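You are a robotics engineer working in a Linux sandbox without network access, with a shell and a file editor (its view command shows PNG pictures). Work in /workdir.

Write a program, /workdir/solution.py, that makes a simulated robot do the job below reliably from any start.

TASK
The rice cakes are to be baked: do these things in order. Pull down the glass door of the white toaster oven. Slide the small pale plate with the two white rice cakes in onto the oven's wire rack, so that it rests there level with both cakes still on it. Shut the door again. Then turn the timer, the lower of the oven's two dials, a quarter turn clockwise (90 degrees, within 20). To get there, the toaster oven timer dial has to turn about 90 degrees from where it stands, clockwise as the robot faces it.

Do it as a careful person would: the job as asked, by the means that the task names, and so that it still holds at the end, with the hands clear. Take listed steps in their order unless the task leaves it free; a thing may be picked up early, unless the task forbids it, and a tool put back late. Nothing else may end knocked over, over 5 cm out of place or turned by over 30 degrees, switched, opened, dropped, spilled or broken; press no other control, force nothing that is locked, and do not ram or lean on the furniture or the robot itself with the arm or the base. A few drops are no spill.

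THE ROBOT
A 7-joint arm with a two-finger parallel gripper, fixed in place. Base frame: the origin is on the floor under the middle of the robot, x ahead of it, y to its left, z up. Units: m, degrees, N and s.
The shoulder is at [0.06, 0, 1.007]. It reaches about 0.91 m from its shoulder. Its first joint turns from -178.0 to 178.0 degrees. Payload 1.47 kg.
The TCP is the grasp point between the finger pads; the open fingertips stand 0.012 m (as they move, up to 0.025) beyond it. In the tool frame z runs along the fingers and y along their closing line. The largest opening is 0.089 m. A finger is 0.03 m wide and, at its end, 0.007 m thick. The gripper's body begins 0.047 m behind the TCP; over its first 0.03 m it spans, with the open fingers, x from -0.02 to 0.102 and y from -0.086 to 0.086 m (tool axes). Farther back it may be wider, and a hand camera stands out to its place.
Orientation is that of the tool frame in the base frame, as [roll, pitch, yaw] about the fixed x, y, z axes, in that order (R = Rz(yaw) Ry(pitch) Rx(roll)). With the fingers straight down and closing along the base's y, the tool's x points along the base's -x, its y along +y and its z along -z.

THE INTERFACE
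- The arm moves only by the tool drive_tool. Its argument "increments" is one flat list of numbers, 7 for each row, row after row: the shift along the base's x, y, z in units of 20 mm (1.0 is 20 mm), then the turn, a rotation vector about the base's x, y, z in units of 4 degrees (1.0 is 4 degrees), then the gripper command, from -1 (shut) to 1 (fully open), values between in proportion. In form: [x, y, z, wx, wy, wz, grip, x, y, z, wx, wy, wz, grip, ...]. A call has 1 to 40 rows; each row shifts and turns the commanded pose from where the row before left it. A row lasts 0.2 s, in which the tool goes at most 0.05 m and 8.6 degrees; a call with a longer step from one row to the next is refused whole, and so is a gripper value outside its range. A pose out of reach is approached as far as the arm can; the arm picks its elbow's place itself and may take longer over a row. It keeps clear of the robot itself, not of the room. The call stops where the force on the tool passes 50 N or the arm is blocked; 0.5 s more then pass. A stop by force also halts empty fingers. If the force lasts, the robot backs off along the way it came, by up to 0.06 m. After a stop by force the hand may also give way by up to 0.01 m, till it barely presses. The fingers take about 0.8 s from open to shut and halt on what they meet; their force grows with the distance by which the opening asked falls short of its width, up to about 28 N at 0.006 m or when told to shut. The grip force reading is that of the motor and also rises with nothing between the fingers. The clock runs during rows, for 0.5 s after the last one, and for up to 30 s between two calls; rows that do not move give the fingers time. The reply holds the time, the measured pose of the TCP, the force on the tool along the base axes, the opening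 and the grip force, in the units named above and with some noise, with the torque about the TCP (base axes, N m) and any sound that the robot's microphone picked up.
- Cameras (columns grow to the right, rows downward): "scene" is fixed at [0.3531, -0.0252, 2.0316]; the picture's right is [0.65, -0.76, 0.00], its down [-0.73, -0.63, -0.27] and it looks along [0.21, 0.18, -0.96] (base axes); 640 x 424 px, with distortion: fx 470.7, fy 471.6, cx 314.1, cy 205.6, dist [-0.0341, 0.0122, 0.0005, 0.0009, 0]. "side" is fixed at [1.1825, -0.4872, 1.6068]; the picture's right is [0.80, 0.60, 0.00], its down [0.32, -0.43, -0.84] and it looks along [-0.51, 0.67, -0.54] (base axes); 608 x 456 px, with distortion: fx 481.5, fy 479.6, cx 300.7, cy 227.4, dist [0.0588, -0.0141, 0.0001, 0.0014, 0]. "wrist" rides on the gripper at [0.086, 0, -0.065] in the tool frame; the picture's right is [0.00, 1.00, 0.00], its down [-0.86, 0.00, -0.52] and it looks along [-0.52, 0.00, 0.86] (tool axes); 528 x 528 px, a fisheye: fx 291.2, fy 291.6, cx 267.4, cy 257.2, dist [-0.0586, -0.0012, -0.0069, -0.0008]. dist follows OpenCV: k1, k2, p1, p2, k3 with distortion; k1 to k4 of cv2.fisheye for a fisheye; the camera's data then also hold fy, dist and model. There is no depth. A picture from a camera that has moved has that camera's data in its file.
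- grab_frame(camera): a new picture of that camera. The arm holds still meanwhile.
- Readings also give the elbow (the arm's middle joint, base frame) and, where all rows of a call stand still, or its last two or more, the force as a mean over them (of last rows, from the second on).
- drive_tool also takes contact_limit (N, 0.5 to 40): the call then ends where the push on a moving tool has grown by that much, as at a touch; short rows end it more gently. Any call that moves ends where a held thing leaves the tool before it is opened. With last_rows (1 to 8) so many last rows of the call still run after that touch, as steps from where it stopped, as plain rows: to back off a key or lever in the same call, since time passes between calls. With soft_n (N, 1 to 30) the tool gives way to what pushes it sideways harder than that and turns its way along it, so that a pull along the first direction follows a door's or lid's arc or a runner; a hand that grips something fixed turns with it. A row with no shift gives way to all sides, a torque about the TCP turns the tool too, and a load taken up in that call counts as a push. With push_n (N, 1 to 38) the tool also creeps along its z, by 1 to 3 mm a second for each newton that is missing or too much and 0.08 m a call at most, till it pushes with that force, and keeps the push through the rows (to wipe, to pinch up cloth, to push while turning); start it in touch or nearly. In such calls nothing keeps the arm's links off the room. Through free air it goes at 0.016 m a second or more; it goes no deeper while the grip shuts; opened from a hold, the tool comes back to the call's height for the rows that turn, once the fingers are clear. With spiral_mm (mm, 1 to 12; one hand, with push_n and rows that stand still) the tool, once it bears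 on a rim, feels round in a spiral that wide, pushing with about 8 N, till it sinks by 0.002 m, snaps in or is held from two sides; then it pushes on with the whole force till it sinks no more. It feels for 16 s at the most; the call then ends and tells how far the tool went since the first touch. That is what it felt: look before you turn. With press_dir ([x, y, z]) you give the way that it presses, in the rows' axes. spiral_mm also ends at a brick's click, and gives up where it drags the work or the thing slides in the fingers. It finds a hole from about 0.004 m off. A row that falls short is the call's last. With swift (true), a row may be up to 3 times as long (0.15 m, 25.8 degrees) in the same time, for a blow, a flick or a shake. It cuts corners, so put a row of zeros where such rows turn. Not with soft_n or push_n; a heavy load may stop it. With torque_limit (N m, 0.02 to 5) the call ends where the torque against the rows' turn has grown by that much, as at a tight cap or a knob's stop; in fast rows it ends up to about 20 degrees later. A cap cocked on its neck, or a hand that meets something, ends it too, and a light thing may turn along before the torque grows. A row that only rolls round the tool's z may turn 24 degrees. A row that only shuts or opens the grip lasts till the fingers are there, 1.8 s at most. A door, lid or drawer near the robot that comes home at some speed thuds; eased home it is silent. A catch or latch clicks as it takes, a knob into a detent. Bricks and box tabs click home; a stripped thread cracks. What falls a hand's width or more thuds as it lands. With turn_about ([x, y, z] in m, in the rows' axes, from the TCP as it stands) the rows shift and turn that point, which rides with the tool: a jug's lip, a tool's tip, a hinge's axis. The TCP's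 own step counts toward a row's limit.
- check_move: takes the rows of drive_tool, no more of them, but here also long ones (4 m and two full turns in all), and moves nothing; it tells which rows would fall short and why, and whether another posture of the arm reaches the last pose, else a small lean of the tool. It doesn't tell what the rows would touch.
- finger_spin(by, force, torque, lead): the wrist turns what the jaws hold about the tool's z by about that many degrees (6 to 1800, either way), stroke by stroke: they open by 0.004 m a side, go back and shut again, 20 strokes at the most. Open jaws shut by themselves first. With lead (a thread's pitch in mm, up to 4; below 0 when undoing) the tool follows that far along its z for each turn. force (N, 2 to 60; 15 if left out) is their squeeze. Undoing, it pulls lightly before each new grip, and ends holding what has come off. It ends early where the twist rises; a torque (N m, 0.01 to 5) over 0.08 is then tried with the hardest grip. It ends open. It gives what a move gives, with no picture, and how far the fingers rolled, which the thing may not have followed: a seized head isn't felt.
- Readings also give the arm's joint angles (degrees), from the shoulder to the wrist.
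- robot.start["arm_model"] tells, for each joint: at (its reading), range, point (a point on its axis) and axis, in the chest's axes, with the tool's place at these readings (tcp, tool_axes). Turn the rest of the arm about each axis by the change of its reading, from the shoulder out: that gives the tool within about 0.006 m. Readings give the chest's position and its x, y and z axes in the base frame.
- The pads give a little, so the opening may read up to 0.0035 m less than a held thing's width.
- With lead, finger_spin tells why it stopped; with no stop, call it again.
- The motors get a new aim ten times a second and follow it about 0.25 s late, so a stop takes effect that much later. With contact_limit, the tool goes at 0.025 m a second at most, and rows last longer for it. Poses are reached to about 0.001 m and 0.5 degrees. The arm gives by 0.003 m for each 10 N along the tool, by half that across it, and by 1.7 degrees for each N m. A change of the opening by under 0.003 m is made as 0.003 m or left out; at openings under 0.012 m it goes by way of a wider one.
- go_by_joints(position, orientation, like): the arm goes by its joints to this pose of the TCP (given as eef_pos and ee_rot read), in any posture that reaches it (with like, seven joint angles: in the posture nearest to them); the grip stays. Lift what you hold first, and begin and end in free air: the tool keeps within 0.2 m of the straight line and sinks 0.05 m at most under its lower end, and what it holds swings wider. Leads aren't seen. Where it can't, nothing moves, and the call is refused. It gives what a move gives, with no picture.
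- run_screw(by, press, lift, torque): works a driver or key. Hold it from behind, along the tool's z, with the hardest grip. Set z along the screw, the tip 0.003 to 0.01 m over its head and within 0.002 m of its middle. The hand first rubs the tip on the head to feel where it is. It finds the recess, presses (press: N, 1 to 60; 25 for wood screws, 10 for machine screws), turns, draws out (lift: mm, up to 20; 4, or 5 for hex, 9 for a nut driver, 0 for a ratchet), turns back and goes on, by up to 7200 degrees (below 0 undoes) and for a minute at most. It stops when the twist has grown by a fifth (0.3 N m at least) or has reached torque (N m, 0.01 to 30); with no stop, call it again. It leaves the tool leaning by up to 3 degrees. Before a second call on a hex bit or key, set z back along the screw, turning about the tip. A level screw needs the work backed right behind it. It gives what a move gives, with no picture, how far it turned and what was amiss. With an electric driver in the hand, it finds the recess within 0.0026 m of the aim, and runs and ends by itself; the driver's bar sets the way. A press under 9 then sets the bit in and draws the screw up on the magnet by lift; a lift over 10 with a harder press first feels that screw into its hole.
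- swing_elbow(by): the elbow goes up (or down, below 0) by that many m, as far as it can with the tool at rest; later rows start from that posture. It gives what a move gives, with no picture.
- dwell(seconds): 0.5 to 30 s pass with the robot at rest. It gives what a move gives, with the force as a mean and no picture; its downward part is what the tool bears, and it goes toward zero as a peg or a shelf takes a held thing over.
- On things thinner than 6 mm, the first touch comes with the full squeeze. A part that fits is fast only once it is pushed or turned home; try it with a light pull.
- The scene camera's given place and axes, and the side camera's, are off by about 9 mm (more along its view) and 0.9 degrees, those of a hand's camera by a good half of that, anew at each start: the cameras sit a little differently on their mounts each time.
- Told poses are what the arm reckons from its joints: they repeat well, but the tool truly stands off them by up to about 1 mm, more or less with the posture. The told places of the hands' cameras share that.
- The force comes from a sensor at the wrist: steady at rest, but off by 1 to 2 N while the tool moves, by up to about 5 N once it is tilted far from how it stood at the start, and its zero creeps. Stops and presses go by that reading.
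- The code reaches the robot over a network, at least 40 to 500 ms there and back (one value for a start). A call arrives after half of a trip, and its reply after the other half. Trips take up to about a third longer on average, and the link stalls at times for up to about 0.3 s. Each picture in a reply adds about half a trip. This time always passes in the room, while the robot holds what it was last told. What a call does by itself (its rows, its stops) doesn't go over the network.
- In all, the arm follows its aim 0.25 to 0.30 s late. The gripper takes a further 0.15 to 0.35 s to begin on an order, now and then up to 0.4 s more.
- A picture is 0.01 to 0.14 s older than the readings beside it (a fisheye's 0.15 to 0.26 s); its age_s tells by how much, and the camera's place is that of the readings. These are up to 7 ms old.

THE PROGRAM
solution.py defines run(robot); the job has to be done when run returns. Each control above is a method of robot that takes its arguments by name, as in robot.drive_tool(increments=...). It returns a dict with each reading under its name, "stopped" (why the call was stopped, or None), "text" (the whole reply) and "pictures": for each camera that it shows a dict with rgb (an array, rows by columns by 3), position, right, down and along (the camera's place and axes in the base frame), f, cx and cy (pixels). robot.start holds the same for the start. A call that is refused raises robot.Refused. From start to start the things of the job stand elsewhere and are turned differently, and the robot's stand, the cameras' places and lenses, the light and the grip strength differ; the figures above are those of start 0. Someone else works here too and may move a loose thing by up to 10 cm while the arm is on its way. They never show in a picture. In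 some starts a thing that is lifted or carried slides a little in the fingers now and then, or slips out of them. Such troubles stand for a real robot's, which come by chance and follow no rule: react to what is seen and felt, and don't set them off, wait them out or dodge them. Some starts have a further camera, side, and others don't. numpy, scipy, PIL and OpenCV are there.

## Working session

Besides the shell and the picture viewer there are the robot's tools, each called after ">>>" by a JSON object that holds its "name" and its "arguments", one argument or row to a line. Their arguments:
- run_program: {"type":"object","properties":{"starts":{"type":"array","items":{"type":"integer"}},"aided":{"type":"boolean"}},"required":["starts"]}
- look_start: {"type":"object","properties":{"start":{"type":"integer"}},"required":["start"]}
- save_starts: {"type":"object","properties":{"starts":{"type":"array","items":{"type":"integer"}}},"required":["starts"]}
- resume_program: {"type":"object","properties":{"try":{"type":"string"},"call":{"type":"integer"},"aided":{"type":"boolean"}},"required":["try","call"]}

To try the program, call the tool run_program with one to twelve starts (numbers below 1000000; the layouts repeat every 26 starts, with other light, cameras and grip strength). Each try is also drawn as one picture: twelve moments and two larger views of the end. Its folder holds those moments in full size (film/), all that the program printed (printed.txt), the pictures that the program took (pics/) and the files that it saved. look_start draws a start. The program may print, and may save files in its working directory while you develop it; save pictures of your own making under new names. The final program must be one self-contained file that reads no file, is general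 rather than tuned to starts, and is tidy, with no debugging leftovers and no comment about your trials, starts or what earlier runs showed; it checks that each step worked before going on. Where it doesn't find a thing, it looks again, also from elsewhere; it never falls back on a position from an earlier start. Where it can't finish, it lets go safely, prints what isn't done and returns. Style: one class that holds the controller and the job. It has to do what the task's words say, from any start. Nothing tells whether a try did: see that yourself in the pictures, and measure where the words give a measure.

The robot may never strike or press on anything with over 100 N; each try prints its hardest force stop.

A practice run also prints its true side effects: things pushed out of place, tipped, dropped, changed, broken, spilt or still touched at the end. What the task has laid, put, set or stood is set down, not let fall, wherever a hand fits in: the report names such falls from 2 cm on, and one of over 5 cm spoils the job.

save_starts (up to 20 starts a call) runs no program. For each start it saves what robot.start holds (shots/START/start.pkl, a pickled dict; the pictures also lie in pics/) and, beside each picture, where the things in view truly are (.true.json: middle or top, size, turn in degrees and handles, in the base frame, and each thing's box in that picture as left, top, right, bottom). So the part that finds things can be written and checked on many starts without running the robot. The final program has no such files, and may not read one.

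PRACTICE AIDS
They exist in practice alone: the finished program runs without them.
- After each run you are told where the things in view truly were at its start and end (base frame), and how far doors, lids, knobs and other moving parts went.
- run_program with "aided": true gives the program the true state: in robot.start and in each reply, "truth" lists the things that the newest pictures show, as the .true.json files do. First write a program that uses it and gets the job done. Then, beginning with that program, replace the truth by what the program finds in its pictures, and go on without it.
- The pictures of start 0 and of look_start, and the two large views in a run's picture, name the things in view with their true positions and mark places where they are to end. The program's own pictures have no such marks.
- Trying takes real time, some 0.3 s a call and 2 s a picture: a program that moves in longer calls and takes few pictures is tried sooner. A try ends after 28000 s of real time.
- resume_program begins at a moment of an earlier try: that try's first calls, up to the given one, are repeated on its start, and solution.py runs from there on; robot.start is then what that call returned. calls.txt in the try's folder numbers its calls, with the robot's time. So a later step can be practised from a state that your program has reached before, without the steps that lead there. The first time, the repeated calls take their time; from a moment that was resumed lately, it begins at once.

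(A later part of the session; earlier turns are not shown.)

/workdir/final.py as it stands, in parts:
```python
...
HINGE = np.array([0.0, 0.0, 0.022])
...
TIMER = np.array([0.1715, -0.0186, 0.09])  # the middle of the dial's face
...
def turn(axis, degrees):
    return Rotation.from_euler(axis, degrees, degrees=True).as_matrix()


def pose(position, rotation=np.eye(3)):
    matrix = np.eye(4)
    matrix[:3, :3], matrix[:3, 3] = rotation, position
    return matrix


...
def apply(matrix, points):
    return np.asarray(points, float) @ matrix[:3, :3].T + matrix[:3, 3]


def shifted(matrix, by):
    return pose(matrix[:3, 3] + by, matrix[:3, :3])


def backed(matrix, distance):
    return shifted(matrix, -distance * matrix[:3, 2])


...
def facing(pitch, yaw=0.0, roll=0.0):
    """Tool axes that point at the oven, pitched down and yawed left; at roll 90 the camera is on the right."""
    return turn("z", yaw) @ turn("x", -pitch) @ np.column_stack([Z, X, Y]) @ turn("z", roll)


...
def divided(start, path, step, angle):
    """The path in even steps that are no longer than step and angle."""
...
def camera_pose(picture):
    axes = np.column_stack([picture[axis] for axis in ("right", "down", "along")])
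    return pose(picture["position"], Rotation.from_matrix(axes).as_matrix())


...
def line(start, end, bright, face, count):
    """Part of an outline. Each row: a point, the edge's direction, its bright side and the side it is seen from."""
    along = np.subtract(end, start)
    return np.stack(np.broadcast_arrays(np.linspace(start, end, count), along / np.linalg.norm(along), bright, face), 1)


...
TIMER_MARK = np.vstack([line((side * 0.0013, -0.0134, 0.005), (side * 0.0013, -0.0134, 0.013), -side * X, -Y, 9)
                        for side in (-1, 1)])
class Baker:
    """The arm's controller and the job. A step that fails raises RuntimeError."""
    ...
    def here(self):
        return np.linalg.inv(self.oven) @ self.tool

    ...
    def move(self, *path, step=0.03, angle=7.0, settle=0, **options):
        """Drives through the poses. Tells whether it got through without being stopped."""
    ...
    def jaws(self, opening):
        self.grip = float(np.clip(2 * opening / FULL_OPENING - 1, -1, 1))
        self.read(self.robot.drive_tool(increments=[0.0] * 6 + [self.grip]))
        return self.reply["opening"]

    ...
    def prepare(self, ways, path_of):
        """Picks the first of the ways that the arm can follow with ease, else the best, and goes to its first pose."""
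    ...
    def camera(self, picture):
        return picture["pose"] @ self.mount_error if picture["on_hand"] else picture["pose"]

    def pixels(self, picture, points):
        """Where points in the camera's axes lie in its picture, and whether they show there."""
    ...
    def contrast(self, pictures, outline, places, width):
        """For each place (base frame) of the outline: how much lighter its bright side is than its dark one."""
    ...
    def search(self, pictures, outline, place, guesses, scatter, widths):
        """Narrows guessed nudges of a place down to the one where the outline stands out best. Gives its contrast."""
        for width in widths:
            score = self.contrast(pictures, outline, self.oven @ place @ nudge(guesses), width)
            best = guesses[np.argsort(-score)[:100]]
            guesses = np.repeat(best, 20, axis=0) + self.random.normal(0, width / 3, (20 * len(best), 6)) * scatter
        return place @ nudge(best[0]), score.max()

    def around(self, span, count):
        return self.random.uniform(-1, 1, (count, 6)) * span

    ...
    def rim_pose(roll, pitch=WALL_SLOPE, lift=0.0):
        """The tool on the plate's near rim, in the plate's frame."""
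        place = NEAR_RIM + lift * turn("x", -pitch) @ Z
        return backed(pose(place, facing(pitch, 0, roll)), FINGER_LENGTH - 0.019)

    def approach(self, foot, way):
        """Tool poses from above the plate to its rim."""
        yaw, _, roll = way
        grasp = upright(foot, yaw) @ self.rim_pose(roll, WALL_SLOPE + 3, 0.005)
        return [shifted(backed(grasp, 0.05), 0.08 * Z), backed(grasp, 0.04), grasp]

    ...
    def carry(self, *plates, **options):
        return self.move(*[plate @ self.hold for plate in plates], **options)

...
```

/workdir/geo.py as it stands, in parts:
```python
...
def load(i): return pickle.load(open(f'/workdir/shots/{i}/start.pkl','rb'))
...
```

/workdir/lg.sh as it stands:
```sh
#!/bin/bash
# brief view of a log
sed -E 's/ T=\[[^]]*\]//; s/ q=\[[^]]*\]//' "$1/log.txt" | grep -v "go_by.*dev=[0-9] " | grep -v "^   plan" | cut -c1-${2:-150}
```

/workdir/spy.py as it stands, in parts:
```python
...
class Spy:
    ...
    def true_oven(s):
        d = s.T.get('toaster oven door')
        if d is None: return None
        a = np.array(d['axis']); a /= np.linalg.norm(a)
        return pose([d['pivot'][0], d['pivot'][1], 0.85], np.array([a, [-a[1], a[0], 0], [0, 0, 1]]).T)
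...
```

View /tmp/m.png

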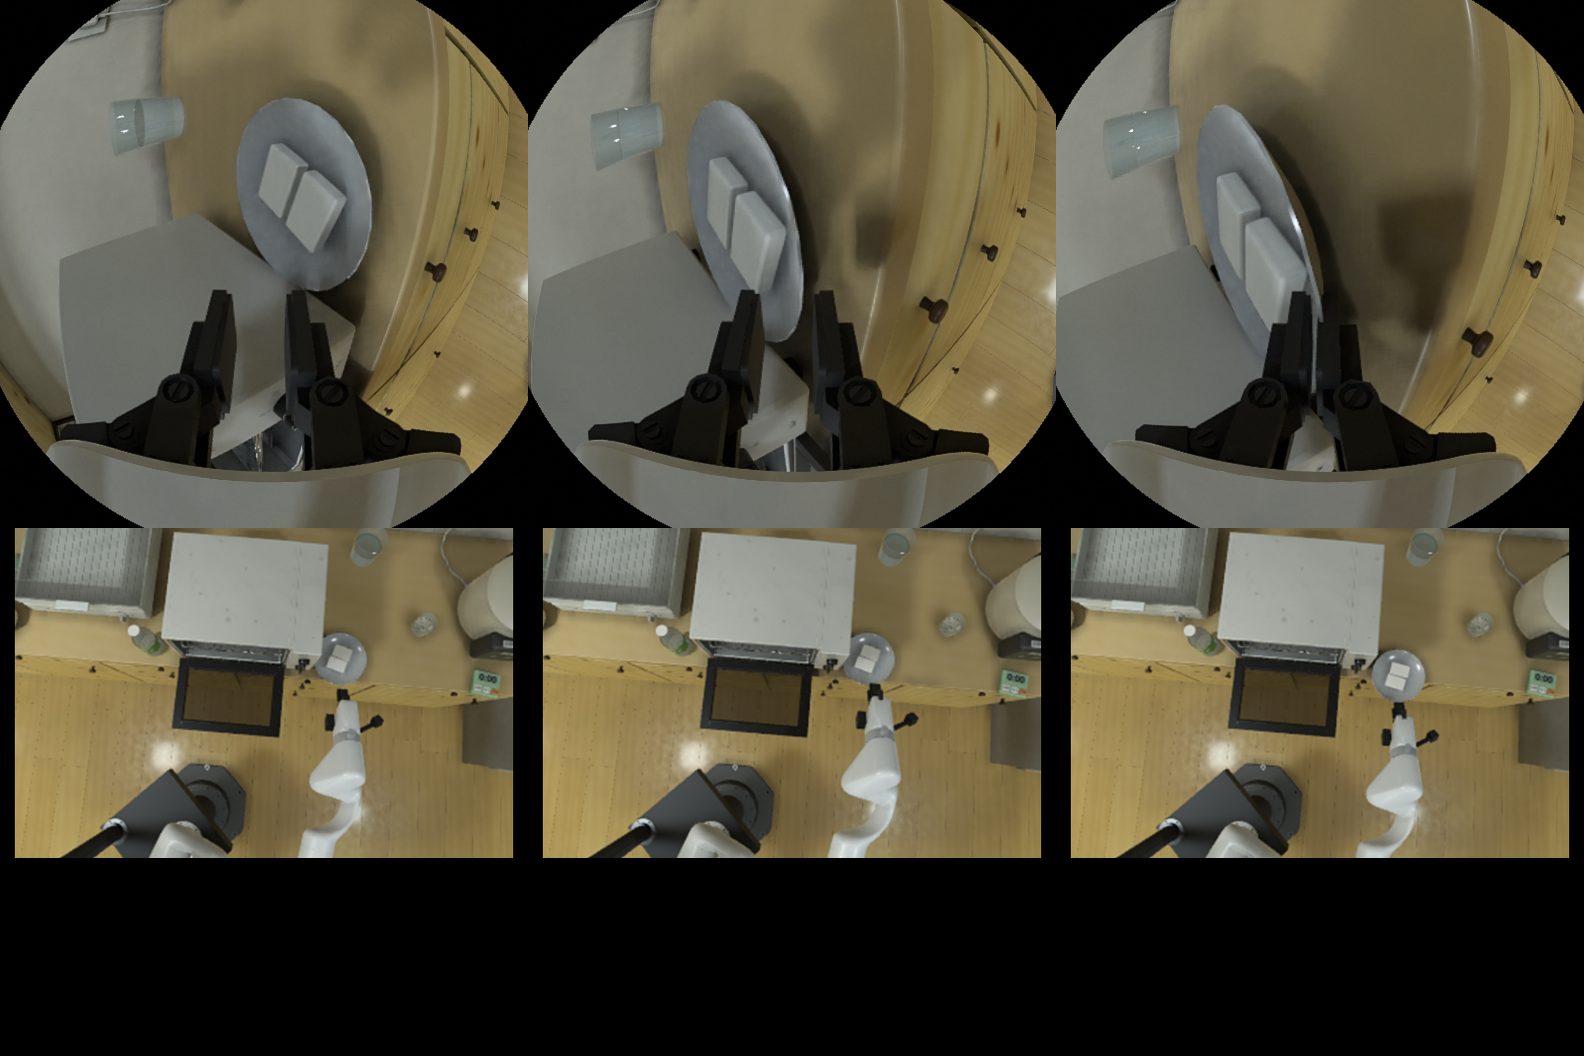

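```bash
cd /workdir && python3 - <<'E'
import json,glob,pickle
seen=set()
for f in sorted(glob.glob('shots/*/pics/*.true.json')):
    for t in json.load(open(f))['things']:
        if 'cake' in t['name'] or 'rack' in t['name'] or 'plate' in t['name']:
            k=(t['name'],str(t.get('foot_top_z')))
            if k not in seen: seen.add(k); print(f,t)
d=pickle.load(open('runs/016_start1/shots.pkl','rb'))
for s in d['shots']:
    for t in s['truth']:
        k=(t['name'],)
        if k not in seen: seen.add(k); print(s['n'],t)
E
```

```text
shots/0/pics/000_scene.true.json {'name': 'small plate', 'centre': [0.951, 0.156, 0.862], 'size': [0.165, 0.167, 0.024], 'yaw': -157.0, 'tilt': 0, 'foot_top_z': [0.85, 0.874], 'box': [378, 76, 441, 134]}
2 {'name': 'toaster oven door', 'centre': [0.564, 0.336, 0.988], 'handles': [[0.531, 0.308, 1.078]], 'moves': 'turns', 'axis': [0.71, -0.71, 0.0], 'pivot': [0.592, 0.309, 0.872], 'now': -0.0, 'shut_open': [0.0, 88.0]}
2 {'name': 'small plate', 'centre': [0.969, 0.119, 0.862], 'size': [0.165, 0.167, 0.024], 'yaw': -78.0, 'tilt': 0, 'foot_top_z': [0.85, 0.874]}
2 {'name': 'toaster oven timer dial', 'centre': [0.703, 0.178, 0.94], 'handles': [[0.704, 0.179, 0.94]], 'moves': 'turns', 'axis': [0.71, 0.71, 0.0], 'pivot': [0.71, 0.185, 0.94], 'now': 0.0, 'shut_open': [0.0, 270.0]}
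17 {'name': 'toaster oven temperature dial', 'centre': [0.703, 0.178, 1.035], 'handles': [[0.704, 0.179, 1.035]], 'moves': 'turns', 'axis': [0.71, 0.71, 0.0], 'pivot': [0.71, 0.185, 1.035], 'now': 0.0, 'shut_open': [0.0, 270.0]}
17 {'name': 'bottle cap', 'centre': [0.403, 0.545, 1.045], 'size': [0.032, 0.032, 0.016], 'yaw': -45.0, 'tilt': 0, 'foot_top_z': [1.037, 1.053]}
17 {'name': 'empty tea bottle', 'centre': [0.403, 0.545, 0.95], 'size': [0.064, 0.062, 0.2], 'yaw': -45.0, 'tilt': 0, 'foot_top_z': [0.85, 1.05]}
39 {'name': 'seasoning drawer', 'centre': [0.849, 0.256, 0.718], 'handles': [[0.73, 0.137, 0.741]], 'moves': 'slides', 'axis': [-0.71, -0.71, 0.0], 'now': 0.0, 'shut_open': [0.0, 0.328]}
39 {'name': 'hard rice cake', 'centre': [0.964, 0.145, 0.862], 'size': [0.04, 0.06, 0.015], 'yaw': -78.0, 'tilt': 0, 'foot_top_z': [0.855, 0.87]}
57 {'name': 'toaster oven rack', 'top': [0.667, 0.445, 0.962], 'size': [0.275, 0.251], 'yaw': -45.0}
71 {'name': 'rice measuring cup', 'centre': [1.223, 0.149, 0.883], 'size': [0.068, 0.065, 0.065], 'yaw': -45.0, 'tilt': 0, 'foot_top_z': [0.85, 0.915]}
71 {'name': 'kitchen timer minute key', 'centre': [1.112, -0.23, 0.87], 'handles': [[1.112, -0.23, 0.872]], 'moves': 'slides', 'axis': [0.0, 0.0, -1.0], 'now': -0.0, 'shut_open': [0.0, 0.002]}
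71 {'name': 'measuring jug', 'centre': [1.148, 0.357, 0.91], 'size': [0.1, 0.143, 0.12], 'yaw': -45.0, 'tilt': 0, 'foot_top_z': [0.85, 0.97], 'handles': [[1.193, 0.402, 0.92]]}
71 {'name': 'rice cooker stop button', 'centre': [1.209, -0.162, 0.987], 'handles': [[1.209, -0.162, 0.989]], 'moves': 'slides', 'axis': [0.0, 0.0, -1.0], 'now': -0.0, 'shut_open': [0.0, 0.002]}
71 {'name': 'kitchen timer seconds key', 'centre': [1.129, -0.253, 0.87], 'handles': [[1.129, -0.253, 0.872]], 'moves': 'slides', 'axis': [0.0, 0.0, -1.0], 'now': -0.0, 'shut_open': [0.0, 0.002]}
71 {'name': 'kitchen timer', 'centre': [1.146, -0.24, 0.859], 'size': [0.09, 0.08, 0.018], 'yaw': -53.0, 'tilt': 0, 'foot_top_z': [0.85, 0.868]}
74 {'name': 'lunch box drawer', 'centre': [1.217, -0.112, 0.718], 'handles': [[1.098, -0.231, 0.741]], 'moves': 'slides', 'axis': [-0.71, -0.71, 0.0], 'now': 0.0, 'shut_open': [0.0, 0.328]}
74 {'name': 'kitchen timer start key', 'centre': [1.146, -0.275, 0.87], 'handles': [[1.146, -0.275, 0.872]], 'moves': 'slides', 'axis': [0.0, 0.0, -1.0], 'now': -0.0, 'shut_open': [0.0, 0.002]}
79 {'name': 'snack drawer', 'centre': [0.842, 0.248, 0.474], 'handles': [[0.73, 0.137, 0.574]], 'moves': 'slides', 'axis': [-0.71, -0.71, 0.0], 'now': 0.0, 'shut_open': [0.0, 0.328]}
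82 {'name': 'rice cooker', 'centre': [1.322, -0.091, 0.935], 'size': [0.244, 0.3, 0.17], 'yaw': -45.0, 'tilt': 0, 'foot_top_z': [0.85, 1.02]}
89 {'name': 'dish dryer timer', 'centre': [0.389, 0.672, 0.888], 'handles': [[0.384, 0.668, 0.888]], 'moves': 'turns', 'axis': [0.71, 0.71, 0.0], 'pivot': [0.396, 0.679, 0.888], 'now': 0.0, 'shut_open': [0.0, 180.0]}
89 {'name': 'cloth drawer', 'centre': [0.481, 0.623, 0.718], 'handles': [[0.362, 0.504, 0.741]], 'moves': 'slides', 'axis': [-0.71, -0.71, 0.0], 'now': 0.0, 'shut_open': [0.0, 0.328]}
```

```bash
cd /workdir && cat > body.py <<'E'
def fork(p, depth, roll=90):
    top, foot = np.array([0, -0.083, 0.0228]), np.array([0, -0.055, 0])
    R = facing(p, 0, roll); along = R[:, 2]; up = turn("x", -p) @ Z
    gap = (top - foot) @ up
    return pose(top - gap / 2 * up + (depth - 0.024) * along, R), gap
def run(robot):
    spy = Spy(robot); b = Baker(spy); spy.b = b; b.oven = spy.true_oven(); b.door = b.door_goal = 88; I = np.linalg.inv(b.oven)
    b.grip = 2 * 0.02 / 0.089 - 1
    def tell(tag):
        rep = b.reply
        spy.grab_frame(camera='wrist'); p = spy.T['small plate']; c = apply(I, p['centre'])
        print(tag, rep['time'], 'tcp', b.here[:3, 3] * 1000, 'rel', (c - b.here[:3, 3]) * 1000, 'tilt', p['tilt'], 'o', round(rep['opening'] * 1000, 1), 'g', rep['gripper_force'], 'Fz', rep['wrist_force'][2], rep['stopped'] or '')
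        return c * (1, 1, 0)
    foot = tell('0'); way = (0, 0, 90)
    b.move(b.approach(foot, way)[2], step=0.005, contact_limit=4); b.jaws(0); tell('pinch')
    b.move(shifted(b.here, np.array([0.02, 0.006 - foot[1], 0])), step=0.006); tell('drag')
    b.jaws(0.02); b.move(backed(b.here, 0.04), step=0.006); foot = tell('off')
    P, D = 0, 0.042
    F, gap = fork(P, D); print('gap', gap)
    route = b.route(foot, way)
    path = [backed(pose(foot) @ F, 0.06), pose(foot) @ F] + [r @ F for r in route[:6]]
    b.move(backed(b.here, 0.03))
    b.prepare([0], lambda w: path)
    b.jaws(0.04); tell('before')
    b.move(path[1], step=0.005, contact_limit=4); tell('in')
    for o in (0.026, 0.021):
        b.jaws(o); tell('close')
    b.hold = F
    b.carry(route[0], step=0.005); tell('lift')
    for k, r in enumerate(divided(route[0], route[1:5], 0.06, 10)):
        ok = b.carry(r, step=0.02); tell(k)
        if not ok: break
E
cat final.py spy.py body.py > solution.py
```

```text
(no output)
```

>>> {"name": "resume_program", "arguments": {
  "try": "016_start3",
  "call": 80,
  "aided": true
}}

```text
start 3: the program ran to its end; ended at 148 s after 31 calls; force stops 0; side effects: mochi plate is still touched; picture: runs/018_start3/film.png
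truly, at the start (base frame, m): toaster oven door middle [0.564, 0.336, 0.988], turned to -0.0 degrees (shut 0.0, open 88.0); small plate middle [0.858, 0.16, 0.862], turned -157.0 degrees; toaster oven timer dial middle [0.703, 0.178, 0.94], turned to 0.0 degrees (shut 0.0, open 270.0); bottle cap middle [0.403, 0.545, 1.045], turned -45.0 degrees
truly, at the end (base frame, m): toaster oven door middle [0.482, 0.254, 0.876], turned to 88.0 degrees (shut 0.0, open 88.0); small plate middle [0.803, 0.063, 0.882], turned -157.0 degrees; toaster oven timer dial middle [0.703, 0.178, 0.94], turned to 0.0 degrees (shut 0.0, open 270.0); hard rice cake middle [0.79, 0.064, 0.886], turned -155.0 degrees; hard rice cake middle [0.827, 0.074, 0.872], turned -155.0 degrees; toaster oven temperature dial middle [0.703, 0.178, 1.035], turned to 0.0 degrees (shut 0.0, open 270.0); seasoning drawer middle [0.849, 0.256, 0.718], slid to 0.0 (shut 0.0, open 0.328); rice measuring cup middle [1.107, 0.033, 0.883], turned -45.0 degrees; kitchen timer minute key middle [1.112, -0.23, 0.87], slid to -0.0 (shut 0.0, open 0.002)
truly, parts that move: toaster oven door turns from 0 (shut) to 88 (open) degrees: -0 at the start, -0 to 88 on the way, 88 at the end; toaster oven timer dial turns from 0 (shut) to 270 (open) degrees: 0 at the start, 0 to 0 on the way, 0 at the end; toaster oven temperature dial turns from 0 (shut) to 270 (open) degrees: 0 at the start, 0 to 0 on the way, 0 at the end; seasoning drawer slides from 0 (shut) to 328 (open) mm: 0 at the start, 0 to 0 on the way, 0 at the end; kitchen timer minute key slides from 0 (shut) to 2 (open) mm: -0 at the start, -0 to -0 on the way, -0 at the end; snack drawer slides from 0 (shut) to 328 (open) mm: 0 at the start, 0 to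 0 on the way, 0 at the end
0 110.1 tcp [293.1 -32.6  53.3] rel [  0.4 115.3 -41.3] tilt 0 o 20.5 g 0.1 Fz 0.1 
pinch 114.9 tcp [294.2  -1.8  30.8] rel [ -1.5  85.2 -17.8] tilt 1 o 3.3 g 25.8 Fz 0.0 
drag 118.7 tcp [314.7 -77.7  32. ] rel [ -2.2  84.8 -19. ] tilt 1 o 2.9 g 25.1 Fz -0.3 
off 122.5 tcp [ 314.9 -108.9   57.4] rel [ -1.7 115.3 -45.4] tilt 0 o 20.0 g 0.1 Fz 0.0 
gap 0.0228
before 135.6 tcp [ 313.4 -118.7   11.2] rel [ -0.1 125.    0.8] tilt 0 o 40.0 g 0.1 Fz -0.3 
in 139.1 tcp [313.4 -59.1  11.2] rel [-0.1 65.5  0.8] tilt 0 o 40.0 g 0.0 Fz -0.2 
close 140.9 tcp [313.2 -59.3  11.3] rel [ 0.  65.6  0.7] tilt 0 o 26.0 g 0.1 Fz 0.0 
close 143.6 tcp [313.5 -59.2  12.4] rel [ 0.5 66.3  0.6] tilt 0 o 30.4 g 0.1 Fz -0.1 stopped in row 1: the held thing left the tool; the commanded pose is now the measured one
lift 145.5 tcp [322.9 -58.9  32.3] rel [ -0.5  68.8 -11.3] tilt 9 o 29.7 g 4.3 Fz -0.2 stopped in row 5: the held thing left the tool; the commanded pose is now the measured one
0 147.5 tcp [ 323.1 -106.2   66.5] rel [  0.   81.5 -34.5] tilt 23 o 20.5 g 0.4 Fz -1.0 stopped in row 3: the held thing left the tool; the commanded pose is now the measured one
```

```bash
cd /workdir && cat > exp.py <<'E'
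def fork(p, depth, roll=90):
    top, foot = np.array([0, -0.083, 0.0228]), np.array([0, -0.055, 0])
    R = facing(p, 0, roll); along = R[:, 2]; up = turn("x", -p) @ Z
    gap = (top - foot) @ up
    return pose(top - gap / 2 * up + (depth - 0.024) * along, R), gap
def setup(robot, opening):
    spy = Spy(robot); b = Baker(spy); spy.b = b; b.oven = spy.true_oven(); b.door = b.door_goal = 88; I = np.linalg.inv(b.oven)
    b.grip = 2 * opening / 0.089 - 1
    def tell(tag, quiet=False):
        rep = b.reply
        spy.grab_frame(camera='wrist'); p = spy.T['small plate']; c = apply(I, p['centre'])
        cakes = [np.round((apply(I, t['centre']) - c) * 1000).astype(int).tolist() for t in spy.fresh if 'cake' in t['name']]
        (log if quiet else print)(tag, rep['time'], 'tcp', np.round(b.here[:3, 3] * 1000).astype(int), 'rel', np.round((c - b.here[:3, 3]) * 1000).astype(int), 'tilt', p['tilt'], 'o', round(rep['opening'] * 1000, 1), 'g', rep['gripper_force'], 'Fz', rep['wrist_force'][2], (rep['stopped'] or '')[:38])
        b.cakes = cakes; b.tilt = p['tilt']
        return c * (1, 1, 0)
    return spy, b, tell
E
cat > body.py <<'E'
def run(robot):
    spy, b, tell = setup(robot, 0.02); way = (0, 0, 90)
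    foot = tell('0', True)
    for attempt in range(7):
        b.move(b.approach(foot, way)[1]); b.move(b.approach(foot, way)[2], step=0.005, contact_limit=4); b.jaws(0); tell('pinch', True)
        b.hold = b.rim_pose(90); route = b.route(foot, way)
        ok = b.carry(route[0], step=0.005) and b.carry(shifted(route[0], 0.05 * Z), step=0.005); tell(f'lift {attempt}')
        if ok and b.tilt < 6:
            ok = b.carry(shifted(route[0], 0.1 * Z), step=0.005); tell('high')
            if ok:
                for k, r in enumerate(divided(shifted(route[0], 0.1 * Z), route[1:5], 0.1, 10)):
                    ok = b.carry(r, step=0.008); tell(k)
                    if not ok: break
                return
        if b.reply['opening'] > 0.001: b.move(shifted(b.here, (0.031 - b.here[2, 3]) * Z), step=0.004)
        b.jaws(0.02); b.move(backed(b.here, 0.05)); foot = tell('off'); print(b.cakes)
E
cat final.py spy.py exp.py body.py > solution.py
```

```text
(no output)
```

>>> {"name": "resume_program", "arguments": {
  "try": "016_start3",
  "call": 80,
  "aided": true
}}

```text
start 3: the program ran to its end; ended at 151 s after 30 calls; force stops 0; side effects: mochi plate is still touched; picture: runs/019_start3/film.png
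truly, at the start (base frame, m): toaster oven door middle [0.564, 0.336, 0.988], turned to -0.0 degrees (shut 0.0, open 88.0); small plate middle [0.858, 0.16, 0.862], turned -157.0 degrees; toaster oven timer dial middle [0.703, 0.178, 0.94], turned to 0.0 degrees (shut 0.0, open 270.0); bottle cap middle [0.403, 0.545, 1.045], turned -45.0 degrees
truly, at the end (base frame, m): toaster oven door middle [0.482, 0.254, 0.876], turned to 88.0 degrees (shut 0.0, open 88.0); small plate middle [0.506, 0.282, 0.981], turned -156.0 degrees; toaster oven timer dial middle [0.703, 0.178, 0.94], turned to 0.0 degrees (shut 0.0, open 270.0); hard rice cake middle [0.487, 0.274, 0.982], turned -156.0 degrees; hard rice cake middle [0.529, 0.293, 0.981], turned -156.0 degrees; toaster oven temperature dial middle [0.703, 0.178, 1.035], turned to 0.0 degrees (shut 0.0, open 270.0); bottle cap middle [0.403, 0.545, 1.045], turned -45.0 degrees; empty tea bottle middle [0.403, 0.545, 0.95], turned -45.0 degrees
truly, parts that move: toaster oven door turns from 0 (shut) to 88 (open) degrees: -0 at the start, -0 to 88 on the way, 88 at the end; toaster oven timer dial turns from 0 (shut) to 270 (open) degrees: 0 at the start, 0 to 0 on the way, 0 at the end; toaster oven temperature dial turns from 0 (shut) to 270 (open) degrees: 0 at the start, 0 to 0 on the way, 0 at the end; seasoning drawer slides from 0 (shut) to 328 (open) mm: 0 at the start, 0 to 0 on the way, 0 at the end; snack drawer slides from 0 (shut) to 328 (open) mm: 0 at the start, 0 to 0 on the way, 0 at the end; kitchen timer minute key slides from 0 (shut) to 2 (open) mm: -0 at the start, -0 to -0 on the way, -0 at the end
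lift 0 121.2 tcp [303  -5  96] rel [ -1  85 -16] tilt 1 o 3.3 g 25.0 Fz -3.2 
high 124.2 tcp [304  -5 146] rel [ -2  85 -17] tilt 1 o 3.3 g 25.0 Fz -3.5 
0 127.4 tcp [303 -77 148] rel [ -2  85 -18] tilt 1 o 3.3 g 25.0 Fz -3.3 
1 130.6 tcp [ 303 -150  149] rel [ -1  85 -18] tilt 1 o 3.3 g 25.6 Fz -3.5 
2 133.8 tcp [ 303 -221  150] rel [ -1  85 -18] tilt 1 o 3.3 g 25.3 Fz -3.4 
3 136.8 tcp [ 237 -222  150] rel [ -1  85 -18] tilt 1 o 3.3 g 25.5 Fz -3.5 
4 139.6 tcp [ 171 -222  150] rel [ -1  86 -18] tilt 1 o 3.3 g 25.7 Fz -3.5 
5 142.3 tcp [ 111 -214  149] rel [ -1  86 -18] tilt 1 o 3.3 g 25.6 Fz -3.6 
6 144.9 tcp [  51 -206  150] rel [ -1  86 -18] tilt 1 o 3.3 g 25.2 Fz -3.4 
7 147.5 tcp [   5 -185  149] rel [ -1  86 -18] tilt 1 o 3.3 g 25.7 Fz -3.1 
8 151.0 tcp [ -40 -166  150] rel [ -1  86 -18] tilt 1 o 3.3 g 25.7 Fz -3.3
```

```bash
cd /workdir && cat > body.py <<'E'
def run(robot):
    spy, b, tell = setup(robot, 0.02); way = (0, 0, 90)
    foot = tell('0', True)
    b.move(b.approach(foot, way)[1]); b.move(b.approach(foot, way)[2], step=0.005, contact_limit=4); b.jaws(0); tell('pinch')
    b.hold = b.rim_pose(90); route = b.route(foot, way)
    ok = b.carry(route[0], step=0.005); tell('lift')
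    for k, r in enumerate(divided(route[0], [shifted(route[0], 0.1 * Z)] + route[1:5], 0.06, 10)):
        ok = b.carry(r, step=0.01); tell(k)
        if not ok: break
    print(b.cakes)
E
cat final.py spy.py exp.py body.py > solution.py; ./lg.sh runs/016_start4 200 | grep WAY | tail -8
```

```text
   WAY 90
   WAY (0, 0, 90)
   WAY 90
   WAY 0
   WAY 0
   WAY 90
   WAY 0
   WAY 0
```

>>> {"name": "resume_program", "arguments": {
  "try": "016_start4",
  "call": 85,
  "aided": true
}}

```text
start 4: the program ran to its end; ended at 144 s after 39 calls; force stops 0; side effects: mochi plate is still touched; picture: runs/020_start4/film.png
truly, at the start (base frame, m): toaster oven door middle [0.388, -0.687, 0.988], turned to -0.0 degrees (shut 0.0, open 88.0); small plate middle [0.051, -0.827, 0.862], turned -71.0 degrees; toaster oven timer dial middle [0.178, -0.673, 0.94], turned to 0.0 degrees (shut 0.0, open 270.0)
truly, at the end (base frame, m): toaster oven door middle [0.388, -0.571, 0.876], turned to 88.0 degrees (shut 0.0, open 88.0); small plate middle [0.392, -0.605, 0.958], turned -70.0 degrees; toaster oven rack top [0.392, -0.837, 0.962], turned 180.0 degrees; toaster oven timer dial middle [0.178, -0.673, 0.94], turned to 0.0 degrees (shut 0.0, open 270.0); hard rice cake middle [0.383, -0.593, 0.963], turned -72.0 degrees; hard rice cake middle [0.398, -0.628, 0.952], turned -72.0 degrees; toaster oven temperature dial middle [0.178, -0.673, 1.035], turned to 0.0 degrees (shut 0.0, open 270.0); bottle cap middle [0.65, -0.72, 1.045], turned 180.0 degrees; empty tea bottle middle [0.65, -0.72, 0.95], turned 180.0 degrees
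truly, parts that move: toaster oven door turns from 0 (shut) to 88 (open) degrees: -0 at the start, -0 to 88 on the way, 88 at the end; toaster oven timer dial turns from 0 (shut) to 270 (open) degrees: 0 at the start, 0 to 0 on the way, 0 at the end; toaster oven temperature dial turns from 0 (shut) to 270 (open) degrees: 0 at the start, 0 to 0 on the way, 0 at the end; seasoning drawer slides from 0 (shut) to 328 (open) mm: 0 at the start, 0 to 0 on the way, 0 at the end; cloth drawer slides from 0 (shut) to 328 (open) mm: 0 at the start, 0 to 0 on the way, 0 at the end; kitchen timer minute key slides from 0 (shut) to 2 (open) mm: -0 at the start, -0 to -0 on the way, -0 at the end; snack drawer slides from 0 (shut) to 328 (open) mm: 0 at the start, 0 to 0 on the way, 0 at the end
pinch 111.5 tcp [298  56  30] rel [  1  87 -16] tilt 2 o 6.0 g 28.0 Fz 0.6 
lift 113.0 tcp [309  52  45] rel [  0  87 -15] tilt 2 o 6.0 g 27.9 Fz -3.7 
0 115.0 tcp [309  53  95] rel [  1  87 -40] tilt 17 o 9.1 g 27.9 Fz -3.7 
1 116.8 tcp [309  53 145] rel [  1  87 -40] tilt 18 o 9.1 g 28.1 Fz -3.5 
2 119.5 tcp [308  -2 146] rel [  1  87 -40] tilt 18 o 9.1 g 27.9 Fz -3.4 
3 121.5 tcp [308 -57 147] rel [  1  87 -40] tilt 17 o 9.1 g 28.3 Fz -3.3 
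4 123.5 tcp [ 308 -112  147] rel [  1  87 -40] tilt 17 o 8.9 g 28.2 Fz -3.3 
5 126.2 tcp [ 309 -168  148] rel [  1  87 -40] tilt 17 o 8.9 g 27.6 Fz -3.4 
6 128.1 tcp [ 308 -223  148] rel [  2  87 -40] tilt 17 o 8.9 g 27.9 Fz -3.5 
7 129.8 tcp [ 262 -223  148] rel [  1  87 -40] tilt 17 o 8.9 g 27.3 Fz -3.7 
8 131.6 tcp [ 215 -223  148] rel [  2  87 -40] tilt 17 o 8.9 g 28.4 Fz -3.5 
9 133.3 tcp [ 168 -222  148] rel [  2  86 -40] tilt 17 o 8.9 g 28.0 Fz -3.5 
10 135.2 tcp [ 129 -217  148] rel [  1  87 -40] tilt 17 o 8.9 g 27.9 Fz -3.6 
11 137.7 tcp [  89 -213  148] rel [  1  87 -39] tilt 17 o 8.9 g 27.7 Fz -3.2 
12 139.6 tcp [  49 -208  149] rel [  1  87 -40] tilt 17 o 8.9 g 28.0 Fz -3.5 
13 142.3 tcp [   3 -188  149] rel [  1  87 -40] tilt 17 o 8.9 g 28.0 Fz -3.6 
14 144.2 tcp [ -44 -169  148] rel [  2  88 -40] tilt 17 o 8.9 g 27.9 Fz -3.3 
[[9, -13, 5], [-6, 22, -6]]
```

```bash
cd /workdir && python3 - <<'E'
import pickle,cv2,numpy as np
ims=[]
for r in ('016_start1','016_start8','016_start13'):
    d=pickle.load(open(f'runs/{r}/shots.pkl','rb'))
    print(r,[(s['n'],s['who']) for s in d['shots'] if s['who'] not in('spot_oven','find_oven')])
    sel=[s for s in d['shots'] if s['who'] in('swing_door','set_timer')]
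    sel+=[[s for s in d['shots'] if s['who']=='load_plate'][-1]]
    ims.append(np.hstack([cv2.resize(s['picture']['rgb'],(380,380),interpolation=cv2.INTER_AREA) for s in sel]))
cv2.imwrite('/tmp/m.png',np.vstack(ims)[...,::-1])
E
```

```text
016_start1 [(57, 'swing_door'), (65, 'find_plate'), (71, 'reach_plate'), (74, 'reach_plate'), (79, 'load_plate'), (82, 'check_hold'), (85, 'check_hold'), (89, 'load_plate'), (95, 'load_plate'), (117, 'swing_door'), (125, 'set_timer'), (133, 'set_timer')]
016_start8 [(61, 'swing_door'), (72, 'find_plate'), (81, 'reach_plate'), (84, 'reach_plate'), (89, 'load_plate'), (92, 'check_hold'), (96, 'check_hold'), (99, 'load_plate'), (105, 'load_plate'), (126, 'swing_door'), (137, 'set_timer'), (145, 'set_timer')]
016_start13 [(81, 'swing_door'), (91, 'find_plate'), (107, 'reach_plate'), (110, 'reach_plate'), (115, 'load_plate'), (118, 'check_hold'), (121, 'check_hold'), (125, 'load_plate'), (131, 'load_plate'), (158, 'swing_door'), (176, 'set_timer'), (184, 'set_timer')]
```

View /tmp/m.png

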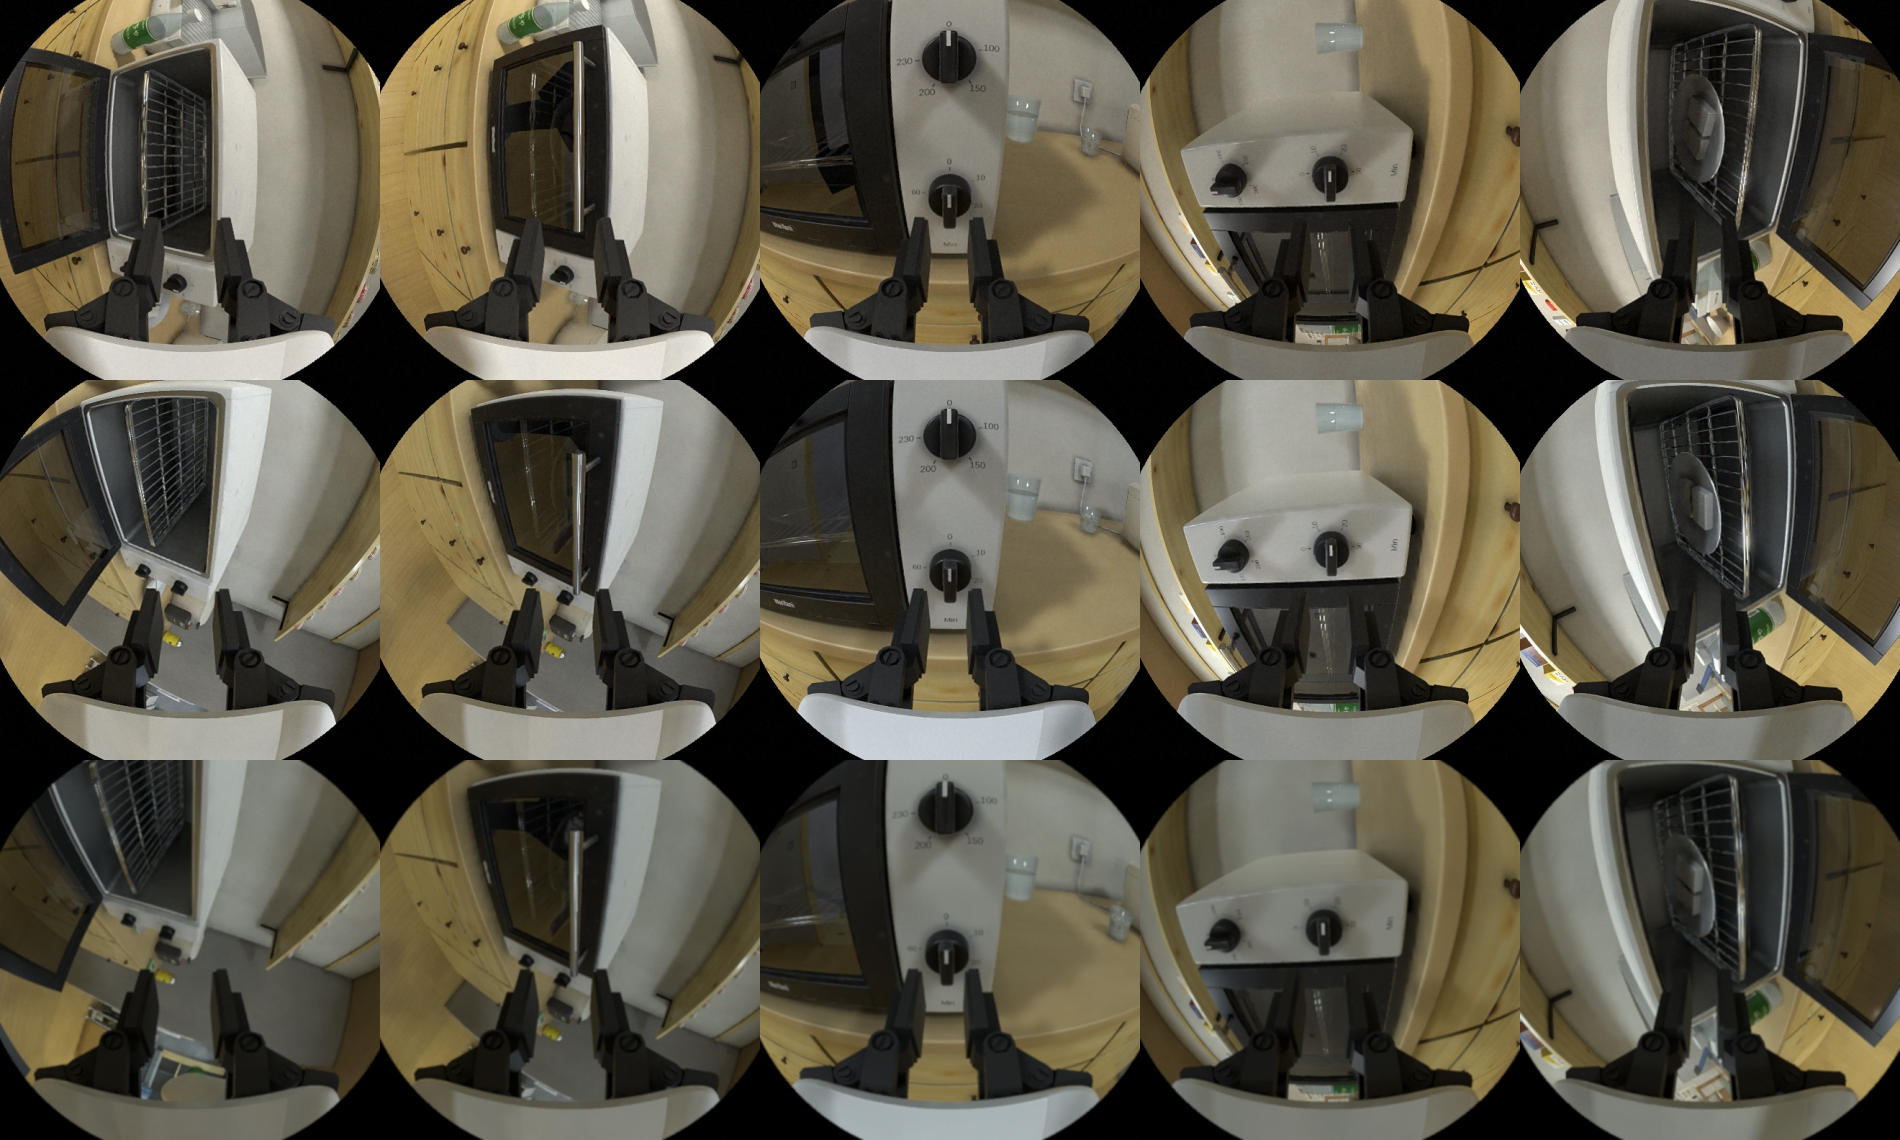

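```bash
cd /workdir && export OMP_NUM_THREADS=1 && cat > off.py <<'E'
import pickle, glob, final, cv2
from final import *
np.set_printoptions(precision=1, suppress=True, linewidth=200)
class R: pass
def load(run, who=None):
    d = pickle.load(open(f'{run}/shots.pkl', 'rb')); r = R(); r.start = d['start']; b = final.Baker(r)
    for s in d['shots']:
        if who and s['who'] not in who: continue
        p = s['picture']; b.oven = s['oven']; b.mount_error = s['mount_error']; b.tool = s['tool']; b.hold = s['hold']
        blue = cv2.GaussianBlur(p['rgb'][..., 2].astype(np.float32), (0, 0), 0.8)
        s['T'] = {t['name']: t for t in s['truth']}
        yield b, s, dict(p, blue=blue, pose=camera_pose(p), on_hand=s['camera'] == 'wrist', opening=s['opening'])
def draw(b, pic, outline, place, k=2, im=None):
    im = cv2.resize(pic['rgb'], None, fx=k, fy=k, interpolation=cv2.INTER_CUBIC) if im is None else im
    px, seen = b.pixels(pic, apply(np.linalg.inv(b.camera(pic)) @ b.oven @ place, outline[:, 0]))
    for (x, y), v in zip(px, seen): cv2.circle(im, (int((x + .5) * k), int((y + .5) * k)), 1, (255, 0, 0) if v else (0, 0, 255), -1)
    return im
RUNS = sorted(glob.glob('runs/014_*') + glob.glob('runs/016_*'))
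E
cat > t14.py <<'E'
from off import *
DOOR = np.vstack([line((-0.204, 0, 0.02), (-0.204, 0, 0.21), -X, -X, 20), line((0.12, 0, 0.02), (0.12, 0, 0.21), X, X, 20),
                  line((-0.19, 0.012, 0.22), (0.11, 0.012, 0.22), Z, Z, 30)])
ims=[]
for run in RUNS:
    for b, s, pic in load(run, ['swing_door']):
        A = np.arange(-4, 95, 0.5); P = np.array([b.oven @ pose(HINGE, turn('x', a)) for a in A])
        sc = sum(b.contrast([pic], DOOR, P, w) for w in (0.004, 0.01)) / 2
        a = A[sc.argmax()]; far = sc[np.abs(A - a) > 8].max()
        print(run, s['T'].get('toaster oven door', {}).get('now'), a, round(sc.max(), 2), round(far, 2), sc[[8, 14, 20, 174, 184]]*100)
        ims.append(draw(b, pic, DOOR, pose(HINGE, turn('x', s['T']['toaster oven door']['now'])), 1))
    for b, s, pic in load(run, ['set_timer']):
        place, score = b.search([pic], TIMER_MARK, pose(TIMER), b.around((0.002, 0, 0.002, 0, 180, 0), 8000), (0.5, 0, 0.5, 0, 3000, 0), (0.0015, 0.0013, 0.0013))
        print('   timer', s['T']['toaster oven timer dial']['now'], np.degrees(np.arctan2(place[0, 2], place[2, 2])).round(1), round(score, 2), (place[:3,3]-TIMER)*1000)
cv2.imwrite('/tmp/m.png', np.vstack([np.hstack(ims[:3]), np.hstack(ims[-3:])])[..., ::-1])
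E
python3 t14.py
```

```text
runs/014_start0 88.0 1.5 0.35 0.18 [32.1 29.2 28.9 15.3  5.4]
runs/014_start6 88.0 86.0 0.21 0.16 [13.7 15.9 11.5 13.9 17.5]
runs/014_start6 -0.0 -1.5 0.6 0.5 [55.5 56.5 46.1  3.  -0.2]
runs/016_start1 88.0 5.5 0.23 0.21 [17.1 17.9 22.9 18.5 10.5]
runs/016_start1 -0.0 1.0 0.52 0.26 [49.6 46.5 29.1 -2.8 -1.4]
   timer 0.0 -6.8 0.75 [1.2 0.  2.5]
   timer 92.6 93.7 0.88 [1.6 0.  0.2]
runs/016_start13 88.0 3.0 0.32 0.23 [27.1 31.9 23.4 23.2 11.7]
runs/016_start13 -0.0 -2.0 0.6 0.47 [57.8 59.3 50.4  3.3 -1.1]
   timer 0.0 0.3 0.61 [0.6 0.  2.2]
   timer 92.6 94.2 0.84 [ 1.9  0.  -0.3]
runs/016_start2 88.0 6.5 0.21 0.19 [16.  17.4 21.  16.4 13.1]
runs/016_start2 -0.0 1.5 0.5 0.25 [46.9 46.7 31.4 -1.2 -1.5]
   timer 0.0 1.2 0.68 [0.3 0.  2.3]
   timer 92.8 91.6 0.86 [ 2.1  0.  -1.3]
runs/016_start3 88.0 5.5 0.22 0.19 [16.5 18.4 21.6 15.1 12.8]
runs/016_start4 88.0 2.0 0.41 0.27 [37.9 40.  31.5 27.  13.3]
runs/016_start8 88.0 3.0 0.45 0.31 [42.5 45.5 36.4 30.  16.7]
runs/016_start8 -0.0 3.5 0.63 0.41 [58.7 62.  56.9  2.2  1.7]
   timer 0.0 -4.1 0.69 [0.5 0.  2. ]
   timer 92.5 93.9 0.88 [ 1.6  0.  -0.6]
```

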